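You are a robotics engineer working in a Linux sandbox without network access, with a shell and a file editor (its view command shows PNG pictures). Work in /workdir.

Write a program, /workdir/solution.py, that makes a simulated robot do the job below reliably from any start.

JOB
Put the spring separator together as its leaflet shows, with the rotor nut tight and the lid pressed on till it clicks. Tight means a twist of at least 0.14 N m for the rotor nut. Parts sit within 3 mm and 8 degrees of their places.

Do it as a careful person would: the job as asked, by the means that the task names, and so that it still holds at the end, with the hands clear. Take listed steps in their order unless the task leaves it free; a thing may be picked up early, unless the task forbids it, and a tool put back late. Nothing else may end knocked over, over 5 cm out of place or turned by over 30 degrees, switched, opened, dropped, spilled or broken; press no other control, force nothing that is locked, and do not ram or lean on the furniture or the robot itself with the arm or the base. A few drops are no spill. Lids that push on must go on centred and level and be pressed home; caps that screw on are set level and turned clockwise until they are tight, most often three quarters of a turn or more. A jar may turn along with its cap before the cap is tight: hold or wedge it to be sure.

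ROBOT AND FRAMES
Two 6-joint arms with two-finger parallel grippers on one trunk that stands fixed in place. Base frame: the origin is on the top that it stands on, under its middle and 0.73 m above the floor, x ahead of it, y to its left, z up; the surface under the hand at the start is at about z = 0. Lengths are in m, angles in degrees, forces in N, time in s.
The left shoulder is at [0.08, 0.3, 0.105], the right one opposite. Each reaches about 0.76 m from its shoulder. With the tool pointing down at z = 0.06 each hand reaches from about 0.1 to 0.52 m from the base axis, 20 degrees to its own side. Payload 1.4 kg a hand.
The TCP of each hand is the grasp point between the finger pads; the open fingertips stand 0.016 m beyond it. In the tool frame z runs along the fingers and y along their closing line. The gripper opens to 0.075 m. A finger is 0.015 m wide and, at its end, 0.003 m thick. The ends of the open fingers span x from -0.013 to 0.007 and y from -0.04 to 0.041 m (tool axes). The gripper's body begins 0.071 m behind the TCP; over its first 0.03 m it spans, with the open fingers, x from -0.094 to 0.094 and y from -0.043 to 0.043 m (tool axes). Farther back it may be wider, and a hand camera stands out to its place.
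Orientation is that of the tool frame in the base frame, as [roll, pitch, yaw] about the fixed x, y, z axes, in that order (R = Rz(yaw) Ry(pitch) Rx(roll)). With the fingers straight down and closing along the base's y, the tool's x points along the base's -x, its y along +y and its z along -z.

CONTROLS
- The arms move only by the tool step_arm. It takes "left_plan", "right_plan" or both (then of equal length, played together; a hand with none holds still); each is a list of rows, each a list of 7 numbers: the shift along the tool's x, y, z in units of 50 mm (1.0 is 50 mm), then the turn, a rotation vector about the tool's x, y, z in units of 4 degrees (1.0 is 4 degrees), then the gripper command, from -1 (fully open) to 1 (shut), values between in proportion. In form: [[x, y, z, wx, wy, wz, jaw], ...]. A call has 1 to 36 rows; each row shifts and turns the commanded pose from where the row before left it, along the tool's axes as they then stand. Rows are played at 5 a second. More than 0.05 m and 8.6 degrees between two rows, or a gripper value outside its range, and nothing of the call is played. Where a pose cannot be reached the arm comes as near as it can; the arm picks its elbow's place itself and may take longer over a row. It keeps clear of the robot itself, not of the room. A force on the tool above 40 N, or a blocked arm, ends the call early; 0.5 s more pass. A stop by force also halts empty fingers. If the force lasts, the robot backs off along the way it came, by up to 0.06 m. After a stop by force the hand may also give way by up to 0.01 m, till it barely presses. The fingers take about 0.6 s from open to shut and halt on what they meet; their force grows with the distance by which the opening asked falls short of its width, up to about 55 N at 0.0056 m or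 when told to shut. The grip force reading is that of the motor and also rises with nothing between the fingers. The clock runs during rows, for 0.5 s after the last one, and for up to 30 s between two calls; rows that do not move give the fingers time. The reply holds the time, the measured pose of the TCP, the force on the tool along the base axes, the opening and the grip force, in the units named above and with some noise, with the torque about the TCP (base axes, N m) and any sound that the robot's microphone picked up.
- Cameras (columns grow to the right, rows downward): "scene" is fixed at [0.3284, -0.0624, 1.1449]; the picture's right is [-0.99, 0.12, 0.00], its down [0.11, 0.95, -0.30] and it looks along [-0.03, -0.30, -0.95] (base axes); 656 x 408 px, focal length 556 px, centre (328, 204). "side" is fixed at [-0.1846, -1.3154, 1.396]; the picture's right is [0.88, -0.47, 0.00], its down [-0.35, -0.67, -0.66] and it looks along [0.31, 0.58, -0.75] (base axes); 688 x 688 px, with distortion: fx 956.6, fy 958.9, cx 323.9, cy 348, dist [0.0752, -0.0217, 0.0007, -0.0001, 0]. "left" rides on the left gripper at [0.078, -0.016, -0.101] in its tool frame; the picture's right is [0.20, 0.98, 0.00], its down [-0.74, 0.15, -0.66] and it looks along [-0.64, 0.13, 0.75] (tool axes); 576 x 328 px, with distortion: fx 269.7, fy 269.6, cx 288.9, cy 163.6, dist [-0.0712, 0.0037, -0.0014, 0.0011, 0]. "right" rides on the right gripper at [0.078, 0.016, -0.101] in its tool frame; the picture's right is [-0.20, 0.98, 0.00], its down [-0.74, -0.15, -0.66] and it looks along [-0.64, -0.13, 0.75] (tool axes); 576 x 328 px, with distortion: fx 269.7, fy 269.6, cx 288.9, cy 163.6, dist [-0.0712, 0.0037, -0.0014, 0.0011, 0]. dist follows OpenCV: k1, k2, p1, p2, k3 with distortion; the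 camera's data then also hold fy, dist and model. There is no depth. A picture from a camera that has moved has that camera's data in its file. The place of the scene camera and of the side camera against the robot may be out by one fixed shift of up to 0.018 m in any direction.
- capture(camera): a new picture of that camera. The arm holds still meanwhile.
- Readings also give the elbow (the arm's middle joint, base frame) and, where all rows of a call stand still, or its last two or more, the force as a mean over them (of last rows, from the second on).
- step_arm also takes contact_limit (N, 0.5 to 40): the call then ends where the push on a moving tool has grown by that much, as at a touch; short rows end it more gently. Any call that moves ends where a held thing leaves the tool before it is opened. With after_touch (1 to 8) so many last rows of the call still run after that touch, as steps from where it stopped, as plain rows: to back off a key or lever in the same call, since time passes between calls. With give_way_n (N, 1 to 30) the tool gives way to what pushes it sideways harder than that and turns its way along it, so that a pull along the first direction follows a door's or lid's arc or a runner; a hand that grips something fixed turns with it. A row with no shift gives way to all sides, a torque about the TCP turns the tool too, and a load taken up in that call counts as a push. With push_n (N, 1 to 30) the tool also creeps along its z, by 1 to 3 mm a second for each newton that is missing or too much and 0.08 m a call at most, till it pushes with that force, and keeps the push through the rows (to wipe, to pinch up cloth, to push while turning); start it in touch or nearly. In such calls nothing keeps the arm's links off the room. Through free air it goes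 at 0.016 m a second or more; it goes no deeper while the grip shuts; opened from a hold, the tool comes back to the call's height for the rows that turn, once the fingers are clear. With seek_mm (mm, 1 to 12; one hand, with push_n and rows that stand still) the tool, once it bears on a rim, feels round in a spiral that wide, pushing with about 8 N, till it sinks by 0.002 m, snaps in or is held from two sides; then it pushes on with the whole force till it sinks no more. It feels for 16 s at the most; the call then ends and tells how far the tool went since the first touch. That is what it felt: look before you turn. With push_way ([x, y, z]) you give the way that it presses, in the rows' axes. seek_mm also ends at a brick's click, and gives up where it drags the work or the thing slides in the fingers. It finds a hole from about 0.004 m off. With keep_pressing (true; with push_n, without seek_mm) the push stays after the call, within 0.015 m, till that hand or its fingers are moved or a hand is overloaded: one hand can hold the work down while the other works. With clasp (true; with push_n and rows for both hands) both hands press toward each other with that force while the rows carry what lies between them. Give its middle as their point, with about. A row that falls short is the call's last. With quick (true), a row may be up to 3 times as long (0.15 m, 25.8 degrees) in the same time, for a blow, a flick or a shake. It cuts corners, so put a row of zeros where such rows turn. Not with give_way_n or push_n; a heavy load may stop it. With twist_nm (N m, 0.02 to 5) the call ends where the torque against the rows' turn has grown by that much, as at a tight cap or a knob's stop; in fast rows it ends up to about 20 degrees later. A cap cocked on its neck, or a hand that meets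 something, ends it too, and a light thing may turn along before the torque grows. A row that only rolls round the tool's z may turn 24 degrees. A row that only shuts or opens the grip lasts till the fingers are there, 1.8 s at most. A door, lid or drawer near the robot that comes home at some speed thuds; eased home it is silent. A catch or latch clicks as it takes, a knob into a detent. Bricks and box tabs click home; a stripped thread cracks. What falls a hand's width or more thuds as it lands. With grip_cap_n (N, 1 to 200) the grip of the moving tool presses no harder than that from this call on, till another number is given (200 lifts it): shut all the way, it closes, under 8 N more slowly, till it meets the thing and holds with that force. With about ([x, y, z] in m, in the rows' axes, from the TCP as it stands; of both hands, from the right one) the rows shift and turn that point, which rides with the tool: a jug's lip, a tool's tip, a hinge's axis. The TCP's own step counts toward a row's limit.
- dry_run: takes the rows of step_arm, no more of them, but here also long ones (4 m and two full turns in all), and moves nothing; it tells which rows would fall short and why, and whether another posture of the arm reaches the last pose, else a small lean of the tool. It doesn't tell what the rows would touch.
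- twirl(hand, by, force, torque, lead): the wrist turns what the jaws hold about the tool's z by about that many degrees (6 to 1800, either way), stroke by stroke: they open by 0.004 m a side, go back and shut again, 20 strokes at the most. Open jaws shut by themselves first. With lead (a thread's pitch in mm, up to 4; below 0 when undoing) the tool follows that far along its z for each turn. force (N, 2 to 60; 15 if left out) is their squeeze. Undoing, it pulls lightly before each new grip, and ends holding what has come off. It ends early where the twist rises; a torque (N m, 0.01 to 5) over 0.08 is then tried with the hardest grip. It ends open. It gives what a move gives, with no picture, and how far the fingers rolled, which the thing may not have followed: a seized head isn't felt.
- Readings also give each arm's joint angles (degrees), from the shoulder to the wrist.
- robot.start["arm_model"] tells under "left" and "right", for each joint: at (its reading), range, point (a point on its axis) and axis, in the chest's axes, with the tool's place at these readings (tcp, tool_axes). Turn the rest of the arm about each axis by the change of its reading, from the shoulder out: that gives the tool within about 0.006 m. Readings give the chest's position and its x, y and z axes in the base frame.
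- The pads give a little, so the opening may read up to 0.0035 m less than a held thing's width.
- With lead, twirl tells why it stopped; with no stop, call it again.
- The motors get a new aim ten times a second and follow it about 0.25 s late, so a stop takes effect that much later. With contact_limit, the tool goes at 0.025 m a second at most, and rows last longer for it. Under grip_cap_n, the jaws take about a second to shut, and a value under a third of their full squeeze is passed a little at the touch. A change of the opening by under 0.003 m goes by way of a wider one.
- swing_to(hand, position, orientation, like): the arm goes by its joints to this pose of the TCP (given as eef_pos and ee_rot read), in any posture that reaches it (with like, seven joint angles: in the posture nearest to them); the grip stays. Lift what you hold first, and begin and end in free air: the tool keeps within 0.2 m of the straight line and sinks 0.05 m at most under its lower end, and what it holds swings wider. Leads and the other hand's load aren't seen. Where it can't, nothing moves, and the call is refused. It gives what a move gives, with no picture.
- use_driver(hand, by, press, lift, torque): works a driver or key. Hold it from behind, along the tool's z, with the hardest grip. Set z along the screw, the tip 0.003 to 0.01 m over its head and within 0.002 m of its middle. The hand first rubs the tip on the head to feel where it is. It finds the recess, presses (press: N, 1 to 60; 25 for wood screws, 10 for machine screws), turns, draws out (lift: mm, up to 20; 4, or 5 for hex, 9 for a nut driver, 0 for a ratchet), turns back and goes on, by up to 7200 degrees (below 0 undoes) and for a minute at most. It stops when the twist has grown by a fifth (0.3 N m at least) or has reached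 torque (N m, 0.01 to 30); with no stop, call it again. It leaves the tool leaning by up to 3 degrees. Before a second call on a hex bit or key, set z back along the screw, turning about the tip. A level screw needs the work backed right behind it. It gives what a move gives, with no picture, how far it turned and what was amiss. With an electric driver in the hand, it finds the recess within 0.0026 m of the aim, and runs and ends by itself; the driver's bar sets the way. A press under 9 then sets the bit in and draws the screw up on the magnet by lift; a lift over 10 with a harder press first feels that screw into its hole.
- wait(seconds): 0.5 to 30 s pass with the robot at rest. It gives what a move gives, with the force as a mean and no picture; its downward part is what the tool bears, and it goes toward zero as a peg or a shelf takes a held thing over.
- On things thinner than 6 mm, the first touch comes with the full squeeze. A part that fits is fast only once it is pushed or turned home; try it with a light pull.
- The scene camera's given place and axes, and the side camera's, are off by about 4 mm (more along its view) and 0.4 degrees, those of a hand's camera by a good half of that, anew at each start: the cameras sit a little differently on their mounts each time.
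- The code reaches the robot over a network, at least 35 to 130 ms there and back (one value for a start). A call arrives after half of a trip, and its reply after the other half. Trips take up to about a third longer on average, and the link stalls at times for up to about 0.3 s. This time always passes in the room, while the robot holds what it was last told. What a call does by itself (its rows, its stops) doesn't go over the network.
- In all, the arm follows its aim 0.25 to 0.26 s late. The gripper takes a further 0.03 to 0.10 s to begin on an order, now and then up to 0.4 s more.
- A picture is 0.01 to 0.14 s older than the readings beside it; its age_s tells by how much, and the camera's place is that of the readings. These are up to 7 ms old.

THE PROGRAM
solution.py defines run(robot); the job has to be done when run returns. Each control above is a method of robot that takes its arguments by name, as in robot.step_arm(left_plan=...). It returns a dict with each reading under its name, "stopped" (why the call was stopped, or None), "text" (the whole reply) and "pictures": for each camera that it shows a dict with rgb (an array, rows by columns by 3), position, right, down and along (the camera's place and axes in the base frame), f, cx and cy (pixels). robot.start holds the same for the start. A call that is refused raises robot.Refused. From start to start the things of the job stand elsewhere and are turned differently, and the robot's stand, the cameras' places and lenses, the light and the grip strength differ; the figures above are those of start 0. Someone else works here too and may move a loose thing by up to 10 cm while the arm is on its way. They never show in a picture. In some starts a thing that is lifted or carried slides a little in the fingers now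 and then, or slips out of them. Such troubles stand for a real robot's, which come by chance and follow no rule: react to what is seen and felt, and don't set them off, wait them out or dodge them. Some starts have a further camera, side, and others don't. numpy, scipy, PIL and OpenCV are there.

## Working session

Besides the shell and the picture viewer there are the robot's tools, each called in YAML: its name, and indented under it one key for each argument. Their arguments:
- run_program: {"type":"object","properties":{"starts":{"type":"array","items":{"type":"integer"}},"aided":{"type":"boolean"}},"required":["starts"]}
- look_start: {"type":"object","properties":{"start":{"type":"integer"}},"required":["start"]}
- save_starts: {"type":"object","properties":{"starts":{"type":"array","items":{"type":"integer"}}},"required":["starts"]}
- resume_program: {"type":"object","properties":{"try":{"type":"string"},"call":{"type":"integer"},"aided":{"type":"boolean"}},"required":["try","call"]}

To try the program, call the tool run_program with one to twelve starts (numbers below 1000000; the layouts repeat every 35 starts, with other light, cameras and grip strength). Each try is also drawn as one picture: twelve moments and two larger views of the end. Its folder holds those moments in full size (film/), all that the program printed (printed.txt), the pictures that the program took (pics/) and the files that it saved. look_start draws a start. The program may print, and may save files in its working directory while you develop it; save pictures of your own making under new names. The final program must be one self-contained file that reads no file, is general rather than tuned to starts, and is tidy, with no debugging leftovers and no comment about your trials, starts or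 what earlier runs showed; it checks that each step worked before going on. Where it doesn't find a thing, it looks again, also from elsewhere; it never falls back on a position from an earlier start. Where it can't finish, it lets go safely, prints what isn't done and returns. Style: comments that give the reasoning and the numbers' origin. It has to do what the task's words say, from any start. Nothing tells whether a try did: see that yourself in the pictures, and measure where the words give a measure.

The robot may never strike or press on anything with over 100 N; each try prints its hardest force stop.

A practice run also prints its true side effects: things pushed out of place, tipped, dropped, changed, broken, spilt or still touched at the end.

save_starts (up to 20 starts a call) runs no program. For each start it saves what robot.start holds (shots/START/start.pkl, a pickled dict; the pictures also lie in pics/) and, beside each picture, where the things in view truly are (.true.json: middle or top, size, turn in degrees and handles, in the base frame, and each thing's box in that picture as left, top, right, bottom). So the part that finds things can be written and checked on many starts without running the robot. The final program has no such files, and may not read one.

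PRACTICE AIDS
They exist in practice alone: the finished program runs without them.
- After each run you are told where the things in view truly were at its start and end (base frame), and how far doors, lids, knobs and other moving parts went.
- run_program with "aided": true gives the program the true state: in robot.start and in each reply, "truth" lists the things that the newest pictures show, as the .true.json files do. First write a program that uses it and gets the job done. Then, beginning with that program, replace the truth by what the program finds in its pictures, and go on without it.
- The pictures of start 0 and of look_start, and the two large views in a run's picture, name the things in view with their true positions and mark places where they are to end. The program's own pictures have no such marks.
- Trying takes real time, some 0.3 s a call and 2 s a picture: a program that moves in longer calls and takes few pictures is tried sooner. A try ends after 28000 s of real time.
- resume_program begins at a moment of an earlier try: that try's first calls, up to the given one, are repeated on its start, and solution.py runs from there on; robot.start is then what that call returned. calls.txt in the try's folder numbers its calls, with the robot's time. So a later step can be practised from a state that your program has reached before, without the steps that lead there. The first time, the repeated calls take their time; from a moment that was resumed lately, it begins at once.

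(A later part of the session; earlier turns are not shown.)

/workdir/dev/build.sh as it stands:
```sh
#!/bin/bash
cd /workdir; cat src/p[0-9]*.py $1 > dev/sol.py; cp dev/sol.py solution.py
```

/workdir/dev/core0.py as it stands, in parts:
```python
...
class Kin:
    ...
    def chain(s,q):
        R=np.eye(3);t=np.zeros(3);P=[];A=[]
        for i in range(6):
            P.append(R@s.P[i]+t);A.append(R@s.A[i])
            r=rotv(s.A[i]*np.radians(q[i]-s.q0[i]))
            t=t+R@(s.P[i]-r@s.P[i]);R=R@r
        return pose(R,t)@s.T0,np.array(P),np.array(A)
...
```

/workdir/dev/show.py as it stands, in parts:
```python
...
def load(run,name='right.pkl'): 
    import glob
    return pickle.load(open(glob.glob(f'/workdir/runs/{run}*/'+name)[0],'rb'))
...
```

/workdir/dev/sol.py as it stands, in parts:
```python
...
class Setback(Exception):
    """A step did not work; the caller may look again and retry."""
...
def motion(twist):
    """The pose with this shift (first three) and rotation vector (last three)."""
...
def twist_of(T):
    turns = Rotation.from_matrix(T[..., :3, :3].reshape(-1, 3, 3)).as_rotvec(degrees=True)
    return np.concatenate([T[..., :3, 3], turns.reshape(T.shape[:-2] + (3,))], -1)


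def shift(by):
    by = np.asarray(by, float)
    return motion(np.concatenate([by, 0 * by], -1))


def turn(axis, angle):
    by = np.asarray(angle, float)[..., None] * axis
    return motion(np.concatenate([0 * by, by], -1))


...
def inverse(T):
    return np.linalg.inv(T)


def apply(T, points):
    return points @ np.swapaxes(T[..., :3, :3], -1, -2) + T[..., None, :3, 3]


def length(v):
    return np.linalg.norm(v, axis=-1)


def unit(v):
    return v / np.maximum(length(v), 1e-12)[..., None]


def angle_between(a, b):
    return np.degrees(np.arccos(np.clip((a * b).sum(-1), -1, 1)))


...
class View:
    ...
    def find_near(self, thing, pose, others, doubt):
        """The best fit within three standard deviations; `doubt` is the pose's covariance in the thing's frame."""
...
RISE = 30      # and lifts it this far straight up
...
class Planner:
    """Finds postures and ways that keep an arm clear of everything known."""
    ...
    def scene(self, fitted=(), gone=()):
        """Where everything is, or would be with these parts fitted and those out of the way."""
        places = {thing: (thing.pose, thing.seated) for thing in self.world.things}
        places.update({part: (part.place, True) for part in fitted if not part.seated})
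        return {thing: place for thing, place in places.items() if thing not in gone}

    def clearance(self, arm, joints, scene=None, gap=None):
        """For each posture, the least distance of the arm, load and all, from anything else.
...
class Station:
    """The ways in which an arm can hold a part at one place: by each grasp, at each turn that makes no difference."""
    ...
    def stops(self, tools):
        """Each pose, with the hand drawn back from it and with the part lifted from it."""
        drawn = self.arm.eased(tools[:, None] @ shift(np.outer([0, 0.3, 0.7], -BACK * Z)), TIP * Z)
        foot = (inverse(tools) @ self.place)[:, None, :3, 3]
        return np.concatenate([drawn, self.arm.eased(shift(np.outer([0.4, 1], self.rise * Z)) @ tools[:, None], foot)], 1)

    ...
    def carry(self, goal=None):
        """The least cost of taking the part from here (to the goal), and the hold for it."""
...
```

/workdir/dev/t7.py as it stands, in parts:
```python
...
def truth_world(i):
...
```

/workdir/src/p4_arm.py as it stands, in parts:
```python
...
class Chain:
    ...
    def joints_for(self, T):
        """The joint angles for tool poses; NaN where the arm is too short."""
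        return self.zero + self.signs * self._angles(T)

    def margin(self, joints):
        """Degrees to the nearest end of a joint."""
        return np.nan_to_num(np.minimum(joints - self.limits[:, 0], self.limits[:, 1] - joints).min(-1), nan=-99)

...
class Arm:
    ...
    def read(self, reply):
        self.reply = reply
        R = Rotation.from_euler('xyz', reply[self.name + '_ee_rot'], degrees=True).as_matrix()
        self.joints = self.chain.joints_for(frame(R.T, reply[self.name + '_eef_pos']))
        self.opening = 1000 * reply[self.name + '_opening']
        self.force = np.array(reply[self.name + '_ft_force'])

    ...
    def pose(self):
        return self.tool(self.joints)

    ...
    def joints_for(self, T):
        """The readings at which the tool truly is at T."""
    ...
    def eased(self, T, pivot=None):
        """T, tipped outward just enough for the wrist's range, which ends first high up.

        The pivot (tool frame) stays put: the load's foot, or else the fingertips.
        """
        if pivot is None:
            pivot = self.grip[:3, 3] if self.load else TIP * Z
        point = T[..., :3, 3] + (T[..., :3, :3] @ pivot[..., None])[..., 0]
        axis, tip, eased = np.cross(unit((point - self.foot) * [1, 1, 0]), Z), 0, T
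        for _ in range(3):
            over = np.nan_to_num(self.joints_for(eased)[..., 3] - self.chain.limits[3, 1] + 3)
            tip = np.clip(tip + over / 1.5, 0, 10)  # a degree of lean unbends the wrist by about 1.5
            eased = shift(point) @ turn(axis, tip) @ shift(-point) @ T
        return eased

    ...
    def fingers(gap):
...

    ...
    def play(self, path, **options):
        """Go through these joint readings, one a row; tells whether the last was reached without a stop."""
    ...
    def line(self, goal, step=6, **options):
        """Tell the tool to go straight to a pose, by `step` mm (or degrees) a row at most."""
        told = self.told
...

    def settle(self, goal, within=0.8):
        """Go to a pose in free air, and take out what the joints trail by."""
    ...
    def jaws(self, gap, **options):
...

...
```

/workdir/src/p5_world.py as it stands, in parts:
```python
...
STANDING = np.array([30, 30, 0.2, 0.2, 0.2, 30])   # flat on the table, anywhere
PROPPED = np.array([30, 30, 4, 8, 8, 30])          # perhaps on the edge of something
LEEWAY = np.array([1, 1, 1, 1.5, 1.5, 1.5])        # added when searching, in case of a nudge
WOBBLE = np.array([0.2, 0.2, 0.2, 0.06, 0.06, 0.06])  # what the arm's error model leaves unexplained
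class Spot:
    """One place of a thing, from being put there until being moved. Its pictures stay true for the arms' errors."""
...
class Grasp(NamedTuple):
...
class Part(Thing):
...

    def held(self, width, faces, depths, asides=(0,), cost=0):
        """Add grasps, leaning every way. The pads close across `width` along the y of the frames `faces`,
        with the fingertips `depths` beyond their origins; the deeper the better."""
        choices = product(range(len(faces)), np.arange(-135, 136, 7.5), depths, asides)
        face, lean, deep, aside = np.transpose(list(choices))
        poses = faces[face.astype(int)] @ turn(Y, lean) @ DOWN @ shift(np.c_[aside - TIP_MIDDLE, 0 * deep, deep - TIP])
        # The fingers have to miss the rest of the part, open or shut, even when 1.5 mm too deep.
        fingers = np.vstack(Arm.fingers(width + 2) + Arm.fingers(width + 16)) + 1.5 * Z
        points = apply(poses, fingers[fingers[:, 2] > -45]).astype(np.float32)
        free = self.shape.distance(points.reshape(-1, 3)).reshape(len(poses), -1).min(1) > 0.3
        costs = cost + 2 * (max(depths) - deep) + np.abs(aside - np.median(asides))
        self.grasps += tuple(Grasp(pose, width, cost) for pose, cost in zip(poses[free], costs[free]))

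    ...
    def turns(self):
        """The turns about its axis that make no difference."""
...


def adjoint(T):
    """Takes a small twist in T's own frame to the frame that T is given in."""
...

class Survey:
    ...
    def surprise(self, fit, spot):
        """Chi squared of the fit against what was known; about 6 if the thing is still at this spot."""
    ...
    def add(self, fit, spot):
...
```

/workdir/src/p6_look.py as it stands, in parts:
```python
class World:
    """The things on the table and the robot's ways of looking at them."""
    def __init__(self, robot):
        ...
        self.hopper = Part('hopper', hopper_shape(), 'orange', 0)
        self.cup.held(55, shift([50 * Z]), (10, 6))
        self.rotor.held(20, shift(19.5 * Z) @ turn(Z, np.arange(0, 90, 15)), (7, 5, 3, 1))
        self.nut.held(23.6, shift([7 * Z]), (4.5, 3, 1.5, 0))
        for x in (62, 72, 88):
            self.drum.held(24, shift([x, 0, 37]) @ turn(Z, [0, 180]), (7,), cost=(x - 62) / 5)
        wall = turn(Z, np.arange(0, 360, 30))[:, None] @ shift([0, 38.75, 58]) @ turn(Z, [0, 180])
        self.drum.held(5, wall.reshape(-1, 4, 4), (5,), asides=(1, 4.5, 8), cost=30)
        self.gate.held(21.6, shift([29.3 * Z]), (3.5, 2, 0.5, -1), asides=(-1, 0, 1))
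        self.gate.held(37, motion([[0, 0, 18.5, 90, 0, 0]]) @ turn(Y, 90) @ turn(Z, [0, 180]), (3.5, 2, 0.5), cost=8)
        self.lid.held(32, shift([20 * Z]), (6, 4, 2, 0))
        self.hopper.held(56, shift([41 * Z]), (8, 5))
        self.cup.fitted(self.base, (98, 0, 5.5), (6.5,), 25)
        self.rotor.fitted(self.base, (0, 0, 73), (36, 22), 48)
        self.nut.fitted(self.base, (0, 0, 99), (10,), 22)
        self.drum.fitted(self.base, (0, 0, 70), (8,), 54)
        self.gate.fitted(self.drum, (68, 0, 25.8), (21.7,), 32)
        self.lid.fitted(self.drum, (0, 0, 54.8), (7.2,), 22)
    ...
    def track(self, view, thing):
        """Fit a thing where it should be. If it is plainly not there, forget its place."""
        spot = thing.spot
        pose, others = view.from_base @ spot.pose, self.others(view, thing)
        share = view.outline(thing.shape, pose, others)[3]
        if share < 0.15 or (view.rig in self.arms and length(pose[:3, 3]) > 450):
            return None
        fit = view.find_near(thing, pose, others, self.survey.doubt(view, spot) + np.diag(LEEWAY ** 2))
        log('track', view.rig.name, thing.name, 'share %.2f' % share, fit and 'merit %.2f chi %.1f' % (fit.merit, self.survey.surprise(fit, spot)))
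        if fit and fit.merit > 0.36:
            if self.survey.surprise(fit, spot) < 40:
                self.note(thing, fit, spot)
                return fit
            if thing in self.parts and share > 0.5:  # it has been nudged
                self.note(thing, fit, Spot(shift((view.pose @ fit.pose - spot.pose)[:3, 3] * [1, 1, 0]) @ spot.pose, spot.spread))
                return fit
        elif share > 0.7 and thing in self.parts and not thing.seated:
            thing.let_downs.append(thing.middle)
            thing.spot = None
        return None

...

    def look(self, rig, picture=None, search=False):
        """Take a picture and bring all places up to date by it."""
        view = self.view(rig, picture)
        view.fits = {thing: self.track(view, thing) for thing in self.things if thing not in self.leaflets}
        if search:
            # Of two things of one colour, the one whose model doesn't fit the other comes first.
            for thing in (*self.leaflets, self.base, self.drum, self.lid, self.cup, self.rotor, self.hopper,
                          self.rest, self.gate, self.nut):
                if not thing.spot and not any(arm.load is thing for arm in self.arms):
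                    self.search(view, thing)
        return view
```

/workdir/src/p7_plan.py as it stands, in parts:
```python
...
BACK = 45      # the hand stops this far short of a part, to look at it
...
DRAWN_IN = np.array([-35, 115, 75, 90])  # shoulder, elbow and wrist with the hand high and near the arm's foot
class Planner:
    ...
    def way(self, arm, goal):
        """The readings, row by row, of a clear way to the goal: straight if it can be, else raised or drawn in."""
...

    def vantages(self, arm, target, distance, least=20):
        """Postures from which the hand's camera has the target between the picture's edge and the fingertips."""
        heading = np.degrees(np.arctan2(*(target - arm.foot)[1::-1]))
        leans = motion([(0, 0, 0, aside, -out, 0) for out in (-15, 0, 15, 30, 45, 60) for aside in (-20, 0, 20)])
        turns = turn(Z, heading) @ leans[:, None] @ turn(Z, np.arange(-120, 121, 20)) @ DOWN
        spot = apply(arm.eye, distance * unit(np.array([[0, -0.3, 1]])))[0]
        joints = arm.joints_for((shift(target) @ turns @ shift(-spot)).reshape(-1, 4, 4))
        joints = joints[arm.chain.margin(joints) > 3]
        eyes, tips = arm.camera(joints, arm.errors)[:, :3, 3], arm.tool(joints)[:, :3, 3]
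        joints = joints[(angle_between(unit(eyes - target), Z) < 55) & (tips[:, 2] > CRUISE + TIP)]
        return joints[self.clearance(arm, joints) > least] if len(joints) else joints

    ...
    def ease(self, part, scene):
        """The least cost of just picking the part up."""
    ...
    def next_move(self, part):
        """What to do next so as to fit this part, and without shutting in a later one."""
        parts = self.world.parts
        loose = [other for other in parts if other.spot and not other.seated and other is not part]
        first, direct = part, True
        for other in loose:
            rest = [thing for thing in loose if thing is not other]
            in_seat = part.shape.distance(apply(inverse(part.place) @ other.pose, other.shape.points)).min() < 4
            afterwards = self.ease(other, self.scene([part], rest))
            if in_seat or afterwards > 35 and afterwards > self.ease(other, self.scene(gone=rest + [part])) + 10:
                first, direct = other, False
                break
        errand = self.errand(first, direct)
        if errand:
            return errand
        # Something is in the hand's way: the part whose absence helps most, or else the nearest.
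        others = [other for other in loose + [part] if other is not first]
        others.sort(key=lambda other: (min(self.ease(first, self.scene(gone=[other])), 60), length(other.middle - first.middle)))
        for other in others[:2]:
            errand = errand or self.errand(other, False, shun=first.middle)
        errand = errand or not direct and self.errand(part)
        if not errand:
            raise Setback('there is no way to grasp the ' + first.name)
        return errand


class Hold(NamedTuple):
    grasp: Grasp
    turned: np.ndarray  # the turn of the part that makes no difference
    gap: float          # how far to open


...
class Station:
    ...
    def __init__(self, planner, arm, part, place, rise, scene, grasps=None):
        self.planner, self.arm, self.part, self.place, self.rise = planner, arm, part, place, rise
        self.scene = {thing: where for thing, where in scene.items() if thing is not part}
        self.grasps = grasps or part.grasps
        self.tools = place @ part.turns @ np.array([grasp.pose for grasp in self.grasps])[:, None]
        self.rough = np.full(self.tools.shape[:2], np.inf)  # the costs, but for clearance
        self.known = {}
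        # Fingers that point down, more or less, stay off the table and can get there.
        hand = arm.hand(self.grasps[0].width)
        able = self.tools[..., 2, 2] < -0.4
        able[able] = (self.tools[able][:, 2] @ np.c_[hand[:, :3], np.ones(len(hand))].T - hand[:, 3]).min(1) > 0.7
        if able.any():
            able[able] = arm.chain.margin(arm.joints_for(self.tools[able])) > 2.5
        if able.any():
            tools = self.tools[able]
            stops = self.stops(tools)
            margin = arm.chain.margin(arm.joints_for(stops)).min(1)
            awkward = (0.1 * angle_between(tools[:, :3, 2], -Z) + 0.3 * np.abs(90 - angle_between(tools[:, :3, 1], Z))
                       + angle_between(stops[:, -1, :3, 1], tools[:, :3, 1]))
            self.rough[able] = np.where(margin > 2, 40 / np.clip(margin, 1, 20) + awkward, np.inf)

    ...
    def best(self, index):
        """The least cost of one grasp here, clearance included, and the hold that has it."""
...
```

```bash
kill -- -$(cat /tmp/bash_jobs.1000/7872d16ce898/pid); cd /workdir/dev; export OMP_NUM_THREADS=1 OPENBLAS_NUM_THREADS=1; cat > t8.py <<'E'
from t7 import *
def explain(P,S,g,k,gap):
    a=S.arm; J=a.joints_for(S.stops(S.tools[g,[k]])).reshape(-1,6)
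    out={t.name:P.clearance(a,J,{t:v},gap).min().round(1) for t,v in S.scene.items()}
    base=max(out.values())
    return 'self/table %.1f'%base,{k:float(v) for k,v in out.items() if v<min(base,8)},J[0].round()
for i,name in ((11,'gate'),(29,'gate'),(18,'gate')):
    w=truth_world(i); P=Planner(w); p=getattr(w,name)
    print(i,name,'base',w.base.pose[:2,3],'part',p.middle)
    then=P.scene(fitted=w.parts[:4])
    for tag,S in [(a.name,Station(P,a,p,p.pose,RISE,P.scene())) for a in w.arms]+[('goal',Station(P,w.main,p,p.place,p.over,then))]:
        res=[]
        for g,k in zip(*np.nonzero(np.isfinite(S.rough))):
            J=S.arm.joints_for(S.stops(S.tools[g,[k]])).reshape(-1,6)
            res.append((P.clearance(S.arm,J,S.scene,p.grasps[g].width+8).min(),g,k))
        res.sort(reverse=True); print('  ',tag,len(res),S.carry()[0])
        seen=set()
        for r,g,k in res:
            key=(round(angle_between(S.tools[g,k][:3,2],-Z)),p.grasps[g].width,k)
            if key not in seen and len(seen)<5:
                seen.add(key); print('      %.1f'%r,key,'rough %.0f'%S.rough[g,k],*explain(P,S,g,k,p.grasps[g].width+8))
E
timeout 300 python3 t8.py
```

```text
11 gate base [298. -82.] part [ 241. -120.    7.]
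   right 163 inf
      -2.1 (27, 21.6, np.int64(1)) rough 12 self/table 13.7 {'base': -2.1, 'gate rest': 2.9} [  69.  -11.  149.   32.  115. -114.]
      -2.9 (34, 21.6, np.int64(1)) rough 8 self/table 10.5 {'base': -0.6, 'gate rest': -2.9, 'lid': 1.4} [  74.   -9.  152.   26.  123. -110.]
      -9.2 (23, 37, np.int64(1)) rough 11 self/table 4.6 {'base': -9.2, 'gate rest': 4.0, 'hopper': -7.2} [ 21.  -8. 144.  38.  68. 113.]
      -15.4 (30, 37, np.int64(1)) rough 8 self/table 6.9 {'base': -8.7, 'gate rest': 2.7, 'hopper': -15.4} [ 16.  -8. 148.  34.  60. 108.]
      -17.0 (42, 21.6, np.int64(0)) rough 6 self/table 7.5 {'base': -17.0} [ 61. -14. 147.  23. 126.  53.]
   left 164 inf
      -2.1 (27, 21.6, np.int64(1)) rough 5 self/table 13.6 {'base': -2.1, 'gate rest': 2.9} [  80.   38.   86.   51.  117. -101.]
      -3.0 (34, 21.6, np.int64(1)) rough 6 self/table 10.3 {'base': -0.6, 'gate rest': -3.0, 'lid': 1.4} [ 83.  39.  89.  47. 124. -99.]
      -3.4 (19, 21.6, np.int64(1)) rough 5 self/table 16.9 {'base': -3.4, 'gate rest': 7.4} [  78.   38.   83.   55.  109. -103.]
      -4.4 (12, 21.6, np.int64(1)) rough 4 self/table 20.4 {'base': -4.4} [  75.   39.   79.   59.  102. -105.]
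      -7.1 (5, 21.6, np.int64(1)) rough 4 self/table 23.9 {'base': -7.1} [  72.   41.   74.   64.   94. -108.]
   goal 228 8.479871657415066
      31.6 (0, 21.6, np.int64(1)) rough 15 self/table 40.0 {} [ 39.   7.  93.  80.  90. -51.]
      31.6 (0, 21.6, np.int64(0)) rough 15 self/table 40.0 {} [ 25.  -2. 103.  79.  90. 115.]
      29.2 (8, 21.6, np.int64(1)) rough 20 self/table 40.0 {} [ 42.  12.  89.  84.  96. -48.]
      29.2 (8, 21.6, np.int64(0)) rough 8 self/table 40.0 {} [ 20.  -5. 107.  75.  83. 110.]
      26.8 (15, 21.6, np.int64(1)) rough 6 self/table 40.0 {} [ 31.  -1. 101.  72.  77. -58.]
29 gate base [ 348. -182.] part [ 136. -320.    6.]
   right 173 inf
      -6.0 (30, 21.6, np.int64(0)) rough 6 self/table -6.0 {} [ 50.  -7. 149.  64. 105. -27.]
      -10.7 (30, 21.6, np.int64(1)) rough 6 self/table -10.7 {} [-67.  -8. 150.  64.  75.  28.]
      -13.1 (23, 21.6, np.int64(0)) rough 5 self/table -13.1 {} [ 46. -17. 151.  64. 103. -33.]
      -17.3 (30, 37, np.int64(1)) rough 6 self/table -17.3 {} [-11.   6. 137.  67.  91.  -2.]
      -17.3 (23, 21.6, np.int64(1)) rough 5 self/table -17.3 {} [-63. -18. 152.  65.  77.  34.]
   left 12 inf
      -24.6 (45, 21.6, np.int64(1)) rough 6 self/table -24.6 {} [ 80.  50.  66.  20.  76. -14.]
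      -31.2 (38, 21.6, np.int64(1)) rough 6 self/table -31.2 {} [ 80.  58.  49.  38.  79. -15.]
   goal 225 14.288539903672866
      31.7 (0, 21.6, np.int64(0)) rough 15 self/table 40.0 {} [ 2.  4. 97. 79. 90. 92.]
      31.7 (0, 21.6, np.int64(1)) rough 15 self/table 40.0 {} [ 17.   7.  94.  80.  90. -73.]
      29.3 (8, 21.6, np.int64(0)) rough 17 self/table 40.0 {} [ 6.  4. 95. 81. 97. 96.]
      29.3 (8, 21.6, np.int64(1)) rough 18 self/table 40.0 {} [ 22.   9.  93.  81.  97. -68.]
      26.9 (15, 21.6, np.int64(0)) rough 21 self/table 40.0 {} [ 11.   6.  94.  84. 105. 101.]
18 gate base [ 348. -282.] part [ 359. -380.   13.]
   right 178 18.132330548701958
      9.7 (15, 37, np.int64(1)) rough 4 self/table 33.3 {} [-14.  14. 110.  58. 105.  88.]
      9.6 (8, 37, np.int64(1)) rough 4 self/table 36.2 {} [-18.  15. 109.  58.  98.  84.]
      9.5 (3, 37, np.int64(1)) rough 3 self/table 39.1 {} [-22.  16. 109.  58.  91.  80.]
      9.4 (23, 37, np.int64(1)) rough 5 self/table 30.5 {} [-33.  24. 105.  62.  70.  67.]
      8.7 (30, 37, np.int64(1)) rough 8 self/table 28.0 {} [ -25.   19.  106.   65.   61. -104.]
   left 0 inf
   goal 225 16.08962534759406
      31.7 (0, 21.6, np.int64(1)) rough 15 self/table 40.0 {} [ -2.   4.  97.  79.  90. -92.]
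      31.7 (0, 21.6, np.int64(0)) rough 15 self/table 40.0 {} [-17.   7.  94.  80.  90.  73.]
      29.3 (8, 21.6, np.int64(1)) rough 15 self/table 40.0 {} [  3.   4.  99.  78.  97. -87.]
      29.3 (8, 21.6, np.int64(0)) rough 15 self/table 40.0 {} [-13.   5.  95.  79.  97.  77.]
      26.9 (15, 21.6, np.int64(0)) rough 15 self/table 40.0 {} [ -9.   4.  96.  78. 105.  81.]
```

```bash
cd /workdir; python3 - <<'E'
p='src/p5_world.py'; s=open(p).read()
s=s.replace("asides=(0,), cost=0):","asides=(0,), cost=0, leans=np.arange(0, 136, 7.5)):")
s=s.replace("np.arange(-135, 136, 7.5), depths","np.union1d(leans, np.negative(leans)), depths")
open(p,'w').write(s)
p='src/p6_look.py'; s=open(p).read()
s=s.replace("""        self.gate.held(21.6, shift([29.3 * Z]), (3.5, 2, 0.5, -1), asides=(-1, 0, 1))
""","""        self.gate.held(21.6, shift([29.3 * Z]), (3.5, 2, 0.5, -1), asides=(-1, 0, 1), leans=range(33, 62, 4))
        self.gate.held(21.6, shift([29.3 * Z]), (3.5, 1.5, -0.5, -2.5), asides=(-6, -3, 0, 3, 6), leans=range(60, 136, 10))
""")
open(p,'w').write(s)
p='src/p4_arm.py'; s=open(p).read()
s=s.replace("self.chain.limits[3, 1] + 3)","self.chain.limits[3, 1] + 2)")
open(p,'w').write(s)
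p='src/p7_plan.py'; s=open(p).read()
s=s.replace("arm.joints_for(self.tools[able])) > 2.5","arm.joints_for(self.tools[able])) > -2")
s=s.replace("""            awkward = (0.1 * angle_between(tools[:, :3, 2], -Z) + 0.3 * np.abs(90 - angle_between(tools[:, :3, 1], Z))
                       + angle_between(stops[:, -1, :3, 1], tools[:, :3, 1]))
            self.rough[able] = np.where(margin > 2, 40 / np.clip(margin, 1, 20) + awkward, np.inf)""","""            tipped = length(twist_of(inverse(tools[:, None]) @ stops[:, [0, -1]])[..., 3:])
            awkward = 0.1 * angle_between(tools[:, :3, 2], -Z) + 0.3 * np.abs(90 - angle_between(tools[:, :3, 1], Z))
            self.rough[able] = np.where(margin > 1, 40 / np.clip(margin, 3, 20) + awkward + tipped @ [3, 1], np.inf)""")
a=s.index("        # Something is in the hand's way"); b=s.index("class Hold(")
s=s[:a]+'''        # Loose parts may be in the hand's way: move the one whose absence helps most, or else the nearest.
        others = [other for other in loose + [part] if other is not first]
        if self.ease(first, self.scene(gone=others)) + 10 < self.ease(first, self.scene()):
            blocker = min(others, key=lambda other: (round(min(self.ease(first, self.scene(gone=[other])), 99) / 10),
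                                                     length(other.middle - first.middle)))
            errand = self.errand(blocker, False, shun=first.middle)
        errand = errand or not direct and self.errand(part)
        if not errand:
            raise Setback('there is no way to grasp the ' + first.name)
        return errand


'''+s[b:]
open(p,'w').write(s)
E
dev/build.sh; export OMP_NUM_THREADS=1 OPENBLAS_NUM_THREADS=1; cd dev; (timeout 280 python3 t7.py 11 19 20 33 0 > /tmp/a.txt 2>&1 &  timeout 280 python3 t7.py 18 29 31 32 34 > /tmp/b.txt 2>&1; wait); cat /tmp/a.txt /tmp/b.txt
```

```text
11 pper r0 w56 c5 >  cup r0 w55 c5 | gate l17 w21 c36 > gate r30 w21 c18 83s
19 drum r15 w5 c37 | gate r15 w37 c47 > gate r45 w21 c23 51s
20 pper r0 w56 c5 >  cup r0 w55 c6 | gate r0 w21 c10 > gate r45 w21 c23 27s
33 gate r41 w21 c27 11s
0 gate r10 w21 c35 > gate r33 w21 c21 53s
18 FAIL 85s
29 FAIL 37s
31 gate r29 w21 c35 8s
32 gate r0 w21 c10 > gate r30 w21 c18 31s
34 drum r23 w24 c9 > drum r23 w24 c8 | gate r30 w21 c35 17s
```

```bash
cd /workdir; sed -i 's/afterwards > 35 and afterwards > self.ease(other, self.scene(gone=rest + \[part\])) + 10/afterwards > 25 and afterwards > self.ease(other, self.scene(gone=rest + [part])) + 6/' src/p7_plan.py
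python3 - <<'E'
p='src/p6_look.py'; s=open(p).read()
s=s.replace('''    def look(self, rig, picture=None, search=False):
        """Take a picture and bring all places up to date by it."""
        view = self.view(rig, picture)
        view.fits = {thing: self.track(view, thing) for thing in self.things if thing not in self.leaflets}
''','''    def follow_load(self, view):
        """Fit the held part; tells whether it is still in the fingers."""
        arm = view.rig
        part, pose = arm.load, inverse(arm.eye) @ arm.grip
        A = adjoint(inverse(arm.grip) @ shift(10 * Z))
        fit = view.find_near(part, pose, self.others(view, part), A @ np.diag(SLIDE ** 2) @ A.T)
        if fit:
            moved = twist_of(shift(-10 * Z) @ arm.eye @ fit.pose @ inverse(arm.grip) @ shift(10 * Z))
            x = twist_of(inverse(fit.pose) @ pose)
            log('  load', part.name, 'merit %.2f share %.2f' % (fit.merit, fit.share), 'moved', moved, 'chi %.1f' % (x @ fit.H @ x - 2 * fit.b @ x), 'open %.1f' % arm.opening)
        return fit

    def look(self, rig, picture=None, search=False):
        """Take a picture and bring all places up to date by it."""
        view = self.view(rig, picture)
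        view.fits = {thing: self.track(view, thing) for thing in self.things if thing not in self.leaflets}
        log('look', rig.name, ' '.join('%s %.2f' % (t.name[-5:], f.merit) for t, f in view.fits.items() if f))
''')
s=s.replace("""        log('track', view.rig.name, thing.name, 'share %.2f' % share, fit and 'merit %.2f chi %.1f' % (fit.merit, self.survey.surprise(fit, spot)))
""","""        if not fit or fit.merit < 0.36 or self.survey.surprise(fit, spot) > 40: log('    track', thing.name, 'share %.2f' % share, fit and 'merit %.2f chi %.1f' % (fit.merit, self.survey.surprise(fit, spot)))
""")
open(p,'w').write(s)
p='src/p5_world.py'; s=open(p).read()
s=s.replace("LEEWAY =","SEATED = np.array([1.5, 1.5, 1, 1.5, 1.5, 3])       # in its seat, with the play that it has there\nSLIDE = np.array([2, 0.5, 2, 1.5, 4, 1.5])         # in the fingers, along and about the tool's axes\nLEEWAY =")
open(p,'w').write(s)
E
cat > src/p8_work.py <<'E'
# ---------------------------------------------------------------- the work

class Fitter:
    def __init__(self, robot):
        self.world = World(robot)
        self.planner = Planner(self.world)
        self.calibrated = set()

    def travel(self, arm, joints):
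        if not arm.play(self.planner.way(arm, joints)):
            raise Setback('the %s arm was stopped on its way' % arm.name)

    def park(self, arm, swing=0):
        self.travel(arm, np.r_[swing, DRAWN_IN, 0])

    def look_from_above(self):
        for camera in self.world.cameras:
            self.world.look(camera, search=True)

    def take_stock(self):
        world = self.world
        for camera in world.cameras:
            world.look(camera, world.robot.start['pictures'][camera.name], search=True)
        for arm in world.arms[::-1]:
            self.park(arm)
        if len(world.things) < 11:
            self.look_from_above()

    def calibrate(self, arm, thing):
        """Look at a thing from postures that differ as much as they can: this shows the arm's errors."""
        postures = self.planner.vantages(arm, thing.middle, 210, 35)
        chosen = [np.abs(postures - arm.joints).max(1).argmin()]
        for _ in range(6):
            chosen.append(length((postures[:, None] - postures[chosen]) * [1, 1, 1, 1, 1, 0.5]).min(1).argmax())
        for joints in sorted(postures[chosen], key=lambda joints: joints[5]):
            self.travel(arm, joints)
            self.world.look(arm)
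        self.calibrated.add(arm)

    def inspect(self, arm, thing):
        postures = self.planner.vantages(arm, thing.middle, 190)
        self.travel(arm, postures[np.abs(postures - arm.joints).max(1).argmin()])
        self.world.look(arm, search=True)

    def pick(self, arm, part, hold):
        def tool():
            return part.pose @ hold.turned @ hold.grasp.pose

        arm.gap = hold.gap
        self.travel(arm, arm.joints_for(arm.eased(tool() @ shift(-0.7 * BACK * Z))))
        self.world.look(arm)
        arm.line(arm.eased(tool() @ shift(-20 * Z)))
        arm.settle(tool() @ shift(-14 * Z), 1.5)
        arm.settle(tool())
        log('at part', twist_of(inverse(tool()) @ arm.pose))
        arm.jaws(0)
        log('shut', arm.opening, arm.reply[arm.name + '_gripper_force'], twist_of(inverse(tool()) @ arm.pose))
        before = part.pose
        part.spot = Spot(part.pose, STANDING * [0.07, 0.07, 1, 4, 4, 0.15])
        view = self.world.look(arm)
        log('shifted', twist_of(inverse(before) @ part.pose))
        arm.load, arm.grip, part.spot = part, inverse(arm.pose) @ part.pose, None
        log('grip', twist_of(arm.grip @ hold.turned @ hold.grasp.pose))
        arm.line(arm.eased(shift(RISE * Z) @ arm.told))
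        self.world.follow_load(self.world.look(arm))

    def bring(self, arm, place, rise):
        """Carry the load to `rise` over a place; gives the turn of it that suits the arm best."""
        part = arm.load
        grasp = Grasp(inverse(arm.grip), arm.opening, 0)
        _, hold = Station(self.planner, arm, part, place, rise, self.planner.scene(), [grasp]).carry()
        if not hold:
            raise Setback('the %s cannot be put there as it is held' % part.name)
        self.travel(arm, arm.joints_for(arm.eased(shift(rise * Z) @ place @ hold.turned @ grasp.pose)))
        self.world.follow_load(self.world.look(arm))
        return hold

    @staticmethod
    def offset(arm, seat, tool=None):
        """How the held part lies to its seat: x, y, its height, and its turns."""
        return twist_of(inverse(seat) @ (arm.pose if tool is None else tool) @ arm.grip)

    def guide(self, arm, seat, height, press=None, **options):
        """One step toward `height` over the seat that also takes out what the part is off; gives what is left.

        The joints are springs, so a command `press` mm below the part pushes with about 0.65 N for each.
        """
        now, told = self.offset(arm, seat), self.offset(arm, seat, arm.told)
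        wanted = self.offset(arm, seat, arm.eased(seat @ shift(height * Z) @ inverse(arm.grip)))
        step = now + np.clip(told - now + 0.7 * (wanted - now), -4, 4)
        step[2] = told[2] + height - now[2] if press is None else now[2] - press
        arm.line(seat @ motion(step) @ inverse(arm.grip), **options)
        now = self.offset(arm, seat)
        log('   guide %.1f' % height, now, 'lag', now - step, 'F', arm.force, arm.reply['stopped'] or '', [v for k, v in arm.reply.items() if 'sound' in k or 'hear' in k] or '')
        return now - wanted * [1, 1, 0, 1, 1, 1]

    def wiggle(self, arm, seat, radius):
        """Rub the part round in a spiral, and twist it to and fro."""
        t = np.linspace(0, 1, 31)[1:]
        swell = radius * np.minimum(1.25 * t, 5 - 5 * t)
        rub = np.c_[swell * np.cos(8 * np.pi * t), swell * np.sin(8 * np.pi * t), np.zeros((30, 3)), swell * np.sin(5 * np.pi * t)]
        arm.play(arm.joints_for(seat @ motion(self.offset(arm, seat, arm.told) + rub) @ inverse(arm.grip)))
        log('   wiggle', radius, self.offset(arm, seat))

    def enter(self, arm, seat, entry):
        """Centre the part just over an entry and push it in."""
        self.guide(arm, seat, entry + 5)
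        for height in (3, 2, 1.5, 1.5, 1.5, 1.5):
            off = self.guide(arm, seat, entry + height)
            if length(off[:2]) < 0.5 and height < 3:
                break
        for press in (4, 5, 6):
            if self.guide(arm, seat, entry, press)[2] < entry - 2.5:
                return
        for radius in (2, 3.5, 5):
            self.wiggle(arm, seat, radius)
            if self.guide(arm, seat, entry, 6)[2] < entry - 2.5:
                return
        raise Setback('the %s does not go in' % arm.load.name)

    def release(self, arm, gap, place, spread):
        part = arm.load
        arm.line(arm.pose)
        arm.jaws(gap)
        arm.load, part.spot = None, Spot(place, spread)
        arm.line(arm.eased(arm.pose @ shift(-0.7 * BACK * Z)))
        self.world.look(arm)
        log('released', part.name, part.spot and twist_of(inverse(place) @ part.pose))

    def put_down(self, arm, place):
        hold = self.bring(arm, place, RISE)
        seat = place @ hold.turned
        level = seat @ inverse(arm.grip)
        arm.settle(shift(5 * Z) @ level, 2)
        arm.line(shift(-7 * Z) @ arm.told)
        self.release(arm, hold.gap, seat, STANDING * [0.1, 0.1, 1, 1, 1, 0.2])

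    def screw(self, arm, seat, gap):
        part = arm.load
        for stroke in range(4):
            start = self.offset(arm, seat)
            # the widest clockwise stroke
            yaws = np.arange(-240, 241, 6)
            able = arm.chain.margin(arm.joints_for(seat @ shift(start[2] * Z) @ turn(Z, yaws) @ inverse(arm.grip))) > 3
            log('able', yaws[able].min(), yaws[able].max(), 'at', start)
            low, high = yaws[able].min(), yaws[able].max()
            yaw = 0 if stroke == 0 else high
            while yaw - 18 > low:
                z = self.offset(arm, seat)[2] - 4
                arm.play(arm.joints_for(seat @ shift(z * Z) @ turn(Z, yaw - np.array([6, 12, 18])) @ inverse(arm.grip)))
                yaw -= 18
                here = seat @ turn(Z, yaw)
                log('   turn', yaw, self.offset(arm, here), 'M', arm.reply[arm.name + '_ft_torque'], 'F', arm.force, 'q', (arm.joints - arm.chain.joints_for(arm.aim))[5].round(2), 'open %.1f' % arm.opening, arm.reply['stopped'] or '', [v for k, v in arm.reply.items() if 'sound' in k or 'hear' in k] or '')
                if abs(arm.reply[arm.name + '_ft_torque'][2]) > 0.35:
                    return
            z = self.offset(arm, seat)[2]
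            arm.line(arm.pose)
            arm.jaws(gap)
            arm.play(arm.joints_for(seat @ shift(z * Z) @ turn(Z, np.arange(yaw, high + 1, 6)) @ inverse(arm.grip)))
            arm.settle(seat @ shift(z * Z) @ turn(Z, high) @ inverse(arm.grip))
            arm.jaws(0)

    def insert(self, arm):
        part = arm.load
        hold = self.bring(arm, part.place, part.over)
        seat = part.place @ hold.turned
        if part.over - part.entries[0] > 15:
            self.guide(arm, seat, part.entries[0] + 12)
            self.world.follow_load(self.world.look(arm))
            seat = part.place @ hold.turned
        if part is self.world.nut:
            self.guide(arm, seat, 15)
            for height in (13, 12, 11.5, 11.5):
                self.guide(arm, seat, height)
            for press in (4, 5, 5, 5):
                self.guide(arm, seat, 8, press)
            self.screw(arm, seat, hold.gap)
        else:
            for entry in part.entries:
                self.enter(arm, seat, entry)
            self.guide(arm, seat, 2)
            for press in (4, 5, 5) + (10, 15, 20, 25, 30) * (part is self.world.lid):
                self.guide(arm, seat, 0, press)
                if part is self.world.lid: log(arm.reply['text'][-200:])
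        self.world.follow_load(self.world.look(arm))
        part.seated = True
        self.release(arm, hold.gap, seat, SEATED)

    def fit(self, part):
        world = self.world
        for _ in range(8):
            if part.seated:
                return
            if not part.spot:
                self.park(world.main)
                self.look_from_above()
            arm, moved, hold, stop = self.planner.next_move(part)
            log('ERRAND', arm.name, moved.name, 'seat' if stop is None else stop[:3, 3], 'w', hold.grasp.width, 'gap', hold.gap, 't', arm.reply['t'])
            if arm not in self.calibrated:
                self.calibrate(arm, moved)
            if arm not in moved.spot.seen_by:
                self.inspect(arm, moved)
                continue
            self.pick(arm, moved, hold)
            if stop is None:
                self.insert(arm)
            else:
                self.put_down(arm, stop)
                if arm is not world.main:
                    self.park(arm)


def main(robot):
    fitter = Fitter(robot)
    fitter.take_stock()
    fitter.calibrate(fitter.world.main, fitter.world.base)
    for part in fitter.world.parts:
        fitter.fit(part)
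    fitter.park(fitter.world.main)
E
cat > src/p9_debug.py <<'E'


# DEBUG
import pickle, time, traceback
np.set_printoptions(linewidth=200, suppress=True, precision=2)
VERBOSE = True
LOG = []
def log(*a):
    if VERBOSE: LOG.append(' '.join(map(str, a)))
    if VERBOSE == 2: print(LOG[-1])

class Recorder:
    def __init__(s, robot):
        s.robot, s.start, s.Refused, s.calls = robot, robot.start, robot.Refused, []
    def __getattr__(s, name):
        def call(**k):
            try:
                r = getattr(s.robot, name)(**k)
            except s.Refused as e:
                s.calls.append((name, k, str(e))); raise
            c = dict(r); c['pictures'] = {n: {**p, 'rgb': cv2.imencode('.png', p['rgb'])[1]} for n, p in r.get('pictures', {}).items()}
            s.calls.append((name, k, c))
            if name == 'capture': log('[%d] t=%.0f' % (len(s.calls), r['t']))
            return r
        return call
    def save(s):
        with open('log.txt', 'w') as f: f.write('\n'.join(LOG) + '\n')
        with open('rec.pkl', 'wb') as f: pickle.dump((dict(s.start), s.calls), f)

def run(robot):
    if hasattr(robot, 'replay'): return main(robot)
    robot = Recorder(robot); t0 = time.time(), time.process_time()
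    try: main(robot)
    except Exception:
        log(traceback.format_exc()); print(traceback.format_exc()[-600:])
    print('calls', len(robot.calls), 'real %.0f cpu %.0f' % (time.time() - t0[0], time.process_time() - t0[1]))
    robot.save()
E
dev/build.sh; python3 -c "import sys; sys.path.insert(0,'dev'); import sol"
```

```text
(no output)
```

run_program:
  starts: [12]
  aided: true

```text
start 12: the program crashed; ended at 120 s after 93 calls; force stops 0; side effects: none; picture: runs/008_start12/film.png
truly, at the start (base frame, m): catch cup middle [0.382, -0.061, 0.028], turned -72.0 degrees; orange rotor middle [0.261, 0.117, 0.013], turned -173.0 degrees; separator drum middle [0.409, 0.072, 0.031], turned -93.0 degrees; chute gate middle [0.12, -0.099, 0.006], turned -176.0 degrees; feed hopper middle [0.043, -0.139, 0.023], turned -88.0 degrees; rotor nut middle [0.261, 0.035, 0.007], turned 46.0 degrees; drum lid middle [0.148, 0.006, 0.014], turned -120.0 degrees; thumb nut middle [0.333, 0.333, 0.007], turned 90.0 degrees; press bridge middle [0.413, 0.368, 0.006], turned -86.0 degrees; thumb nut middle [0.323, 0.403, 0.007], turned 90.0 degrees; palm knob middle [0.233, 0.378, 0.015], turned 90.0 degrees; spring separator leaflet middle [0.579, -0.069, 0.133], turned -91.0 degrees; hand press leaflet middle [0.582, 0.538, 0.133], turned -90.0 degrees; gate rest middle [0.188, -0.102, 0.007], turned 0.0 degrees; brass die middle [0.193, 0.523, 0.008], turned -84.0 degrees; return spring middle [0.308, 0.688, 0.025], turned 90.0 degrees
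truly, at the end (base frame, m): catch cup middle [0.298, -0.13, 0.034], turned -73.0 degrees; orange rotor middle [0.298, -0.032, 0.086], turned -180.0 degrees; separator drum middle [0.409, 0.072, 0.031], turned -93.0 degrees; chute gate middle [0.12, -0.099, 0.006], turned -176.0 degrees; feed hopper middle [0.043, -0.139, 0.023], turned -88.0 degrees; rotor nut middle [0.261, 0.035, 0.007], turned 46.0 degrees; drum lid middle [0.148, 0.006, 0.014], turned -120.0 degrees; palm knob middle [0.233, 0.378, 0.015], turned 90.0 degrees; thumb nut middle [0.333, 0.333, 0.007], turned 90.0 degrees; thumb nut middle [0.323, 0.403, 0.007], turned 90.0 degrees; gate rest middle [0.188, -0.102, 0.007], turned 0.0 degrees; press bridge middle [0.413, 0.368, 0.006], turned -86.0 degrees; return spring middle [0.308, 0.688, 0.025], turned 90.0 degrees; spring separator leaflet middle [0.579, -0.069, 0.133], turned -91.0 degrees; hand press leaflet middle [0.582, 0.538, 0.133], turned -90.0 degrees
Traceback (most recent call last):
  File "solution.py", line 1651, in run
    if hasattr(robot, 'replay'): return main(robot)
                                        ~~~~^^^^^^^
  File "solution.py", line 1619, in main
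    fitter.fit(part)
    ~~~~~~~~~~^^^^^^
  File "solution.py", line 1603, in fit
    self.inspect(arm, moved)
    ~~~~~~~~~~~~^^^^^^^^^^^^
  File "solution.py", line 1443, in inspect
    self.travel(arm, postures[np.abs(postures - arm.joints).max(1).argmin()])
                              ~~~~~~~~~~~~~~~~~~~~~~~~~~~~~~~~~~~~~~~~~~~^^
ValueError: attempt to get argmin of an empty sequence
```

```bash
cd /workdir; python3 - <<'E'
p='src/p9_debug.py'; s=open(p).read()
s=s.replace("    if hasattr(robot, 'replay'): return main(robot)\n","")
open(p,'w').write(s)
p='src/p7_plan.py'; s=open(p).read()
s=s.replace("def vantages(self, arm, target, distance, least=20):","def vantages(self, arm, target, distances, least=20):")
s=s.replace("""        spot = apply(arm.eye, distance * unit(np.array([[0, -0.3, 1]])))[0]
        joints = arm.joints_for((shift(target) @ turns @ shift(-spot)).reshape(-1, 4, 4))""","""        spots = apply(arm.eye, np.outer(distances, unit(np.array([0, -0.3, 1]))))
        joints = arm.joints_for((shift(target) @ turns[:, :, None] @ shift(-spots)).reshape(-1, 4, 4))""")
open(p,'w').write(s)
p='src/p8_work.py'; s=open(p).read()
s=s.replace("thing.middle, 210, 35)","thing.middle, (210, 250), 35)").replace("thing.middle, 190)","thing.middle, (220, 260))")
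open(p,'w').write(s)
E
dev/build.sh
```

```text
(no output)
```

run_program:
  starts: [12]
  aided: true

```text
start 12: the program ran to its end; ended at 18 s after 4 calls; force stops 0; side effects: none; picture: runs/009_start12/film.png
truly, at the start (base frame, m): catch cup middle [0.382, -0.061, 0.028], turned -72.0 degrees; orange rotor middle [0.261, 0.117, 0.013], turned -173.0 degrees; separator drum middle [0.409, 0.072, 0.031], turned -93.0 degrees; chute gate middle [0.12, -0.099, 0.006], turned -176.0 degrees; feed hopper middle [0.043, -0.139, 0.023], turned -88.0 degrees; rotor nut middle [0.261, 0.035, 0.007], turned 46.0 degrees; drum lid middle [0.148, 0.006, 0.014], turned -120.0 degrees; thumb nut middle [0.333, 0.333, 0.007], turned 90.0 degrees; press bridge middle [0.413, 0.368, 0.006], turned -86.0 degrees; thumb nut middle [0.323, 0.403, 0.007], turned 90.0 degrees; palm knob middle [0.233, 0.378, 0.015], turned 90.0 degrees; spring separator leaflet middle [0.579, -0.069, 0.133], turned -91.0 degrees; hand press leaflet middle [0.582, 0.538, 0.133], turned -90.0 degrees; gate rest middle [0.188, -0.102, 0.007], turned 0.0 degrees; brass die middle [0.193, 0.523, 0.008], turned -84.0 degrees; return spring middle [0.308, 0.688, 0.025], turned 90.0 degrees
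truly, at the end (base frame, m): catch cup middle [0.382, -0.061, 0.028], turned -72.0 degrees; orange rotor middle [0.261, 0.117, 0.013], turned -173.0 degrees; separator drum middle [0.409, 0.072, 0.031], turned -93.0 degrees; chute gate middle [0.12, -0.099, 0.006], turned -176.0 degrees; feed hopper middle [0.043, -0.139, 0.023], turned -88.0 degrees; rotor nut middle [0.261, 0.035, 0.007], turned 46.0 degrees; drum lid middle [0.148, 0.006, 0.014], turned -120.0 degrees; gate rest middle [0.188, -0.102, 0.007], turned 0.0 degrees; palm knob middle [0.233, 0.378, 0.015], turned 90.0 degrees; thumb nut middle [0.333, 0.333, 0.007], turned 90.0 degrees; thumb nut middle [0.323, 0.403, 0.007], turned 90.0 degrees; spring separator leaflet middle [0.579, -0.069, 0.133], turned -91.0 degrees; press bridge middle [0.413, 0.368, 0.006], turned -86.0 degrees; return spring middle [0.308, 0.688, 0.025], turned 90.0 degrees; hand press leaflet middle [0.582, 0.538, 0.133], turned -90.0 degrees
~~~~~~~~~~~^^^^^^^^^^^^^^^^^^^^^^^^^^^^^^^^^^^^^^
  File "solution.py", line 1438, in calibrate
    self.world.look(arm)
    ~~~~~~~~~~~~~~~^^^^^
  File "solution.py", line 1138, in look
    view = self.view(rig, picture)
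  File "solution.py", line 1043, in view
    picture = picture or self.robot.capture(camera=rig.name)['pictures'][rig.name]
                         ~~~~~~~~~~~~~~~~~~^^^^^^^^^^^^^^^^^
  File "solution.py", line 1643, in call
    if name == 'capture': log('[%d] t=%.0f' % (len(s.calls), r['t']))
                                                             ~^^^^^
KeyError: 't'

calls 4 real 24 cpu 7
```

```bash
cd /workdir; sed -i "s/log('\[%d\] t=%.0f' % (len(s.calls), r\['t'\]))/log('[%d]' % len(s.calls))/" src/p9_debug.py; dev/build.sh; ls runs/009_start12; python3 - <<'E'
import pickle
s,c=pickle.load(open('/workdir/runs/009_start12/rec.pkl','rb'))
print(c[-1][2].keys(), c[-1][2]['pictures']['right'].keys()); print(c[-2][2].keys()); print(c[-1][2]['text'])
E
```

```text
calls.txt
film
film.png
log.txt
pics
printed.txt
rec.pkl
solution.py
dict_keys(['stopped', 'text', 'taken', 'truth', 'pictures']) dict_keys(['position', 'right', 'down', 'along', 'f', 'cx', 'cy', 'fy', 'dist', 'model', 'age_s', 'rgb'])
dict_keys(['stopped', 'text', 't', 'left_eef_pos', 'left_ee_rot', 'left_ft_force', 'left_mean force', 'left_ft_torque', 'left_opening', 'left_gripper_force', 'left_joint angles', 'left_elbow', 'right_eef_pos', 'right_ee_rot', 'right_ft_force', 'right_mean force', 'right_ft_torque', 'right_opening', 'right_gripper_force', 'right_joint angles', 'right_elbow', "right joints allow a turn about the tool's z of", 'chest position', 'chest axes', 'truth', 'pictures'])
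taken
```

run_program:
  starts: [12]
  aided: true

```text
start 12: the program ran to its end; ended at 162 s after 119 calls; force stops 0; side effects: ss nut is still touched; picture: runs/010_start12/film.png
truly, at the start (base frame, m): catch cup middle [0.382, -0.061, 0.028], turned -72.0 degrees; orange rotor middle [0.261, 0.117, 0.013], turned -173.0 degrees; separator drum middle [0.409, 0.072, 0.031], turned -93.0 degrees; chute gate middle [0.12, -0.099, 0.006], turned -176.0 degrees; feed hopper middle [0.043, -0.139, 0.023], turned -88.0 degrees; rotor nut middle [0.261, 0.035, 0.007], turned 46.0 degrees; drum lid middle [0.148, 0.006, 0.014], turned -120.0 degrees; thumb nut middle [0.333, 0.333, 0.007], turned 90.0 degrees; press bridge middle [0.413, 0.368, 0.006], turned -86.0 degrees; thumb nut middle [0.323, 0.403, 0.007], turned 90.0 degrees; palm knob middle [0.233, 0.378, 0.015], turned 90.0 degrees; spring separator leaflet middle [0.579, -0.069, 0.133], turned -91.0 degrees; hand press leaflet middle [0.582, 0.538, 0.133], turned -90.0 degrees; gate rest middle [0.188, -0.102, 0.007], turned 0.0 degrees; brass die middle [0.193, 0.523, 0.008], turned -84.0 degrees; return spring middle [0.308, 0.688, 0.025], turned 90.0 degrees
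truly, at the end (base frame, m): catch cup middle [0.299, -0.13, 0.034], turned -59.0 degrees; orange rotor middle [0.298, -0.032, 0.086], turned -180.0 degrees; separator drum middle [0.409, 0.072, 0.031], turned -93.0 degrees; chute gate middle [0.12, -0.099, 0.006], turned -176.0 degrees; feed hopper middle [0.043, -0.139, 0.023], turned -88.0 degrees; rotor nut middle [0.305, -0.03, 0.117], turned -120.0 degrees; drum lid middle [0.148, 0.006, 0.014], turned -120.0 degrees; gate rest middle [0.188, -0.102, 0.007], turned 0.0 degrees; palm knob middle [0.233, 0.378, 0.015], turned 90.0 degrees; thumb nut middle [0.333, 0.333, 0.007], turned 90.0 degrees; thumb nut middle [0.323, 0.403, 0.007], turned 90.0 degrees; press bridge middle [0.413, 0.368, 0.006], turned -86.0 degrees; spring separator leaflet middle [0.579, -0.069, 0.133], turned -91.0 degrees; return spring middle [0.308, 0.688, 0.025], turned 90.0 degrees; hand press leaflet middle [0.582, 0.538, 0.133], turned -90.0 degrees
ine 1607, in fit
    self.insert(arm)
    ~~~~~~~~~~~^^^^^
  File "solution.py", line 1578, in insert
    self.screw(arm, seat, hold.gap)
    ~~~~~~~~~~^^^^^^^^^^^^^^^^^^^^^
  File "solution.py", line 1551, in screw
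    arm.play(arm.joints_for(seat @ shift(z * Z) @ turn(Z, yaw - np.array([6, 12, 18])) @ inverse(arm.grip)))
    ~~~~~~~~^^^^^^^^^^^^^^^^^^^^^^^^^^^^^^^^^^^^^^^^^^^^^^^^^^^^^^^^^^^^^^^^^^^^^^^^^^^^^^^^^^^^^^^^^^^^^^^^
  File "solution.py", line 781, in play
    raise Setback('the %s arm does not reach that far' % self.name)
<run_path>.Setback: the right arm does not reach that far

calls 119 real 236 cpu 25
```

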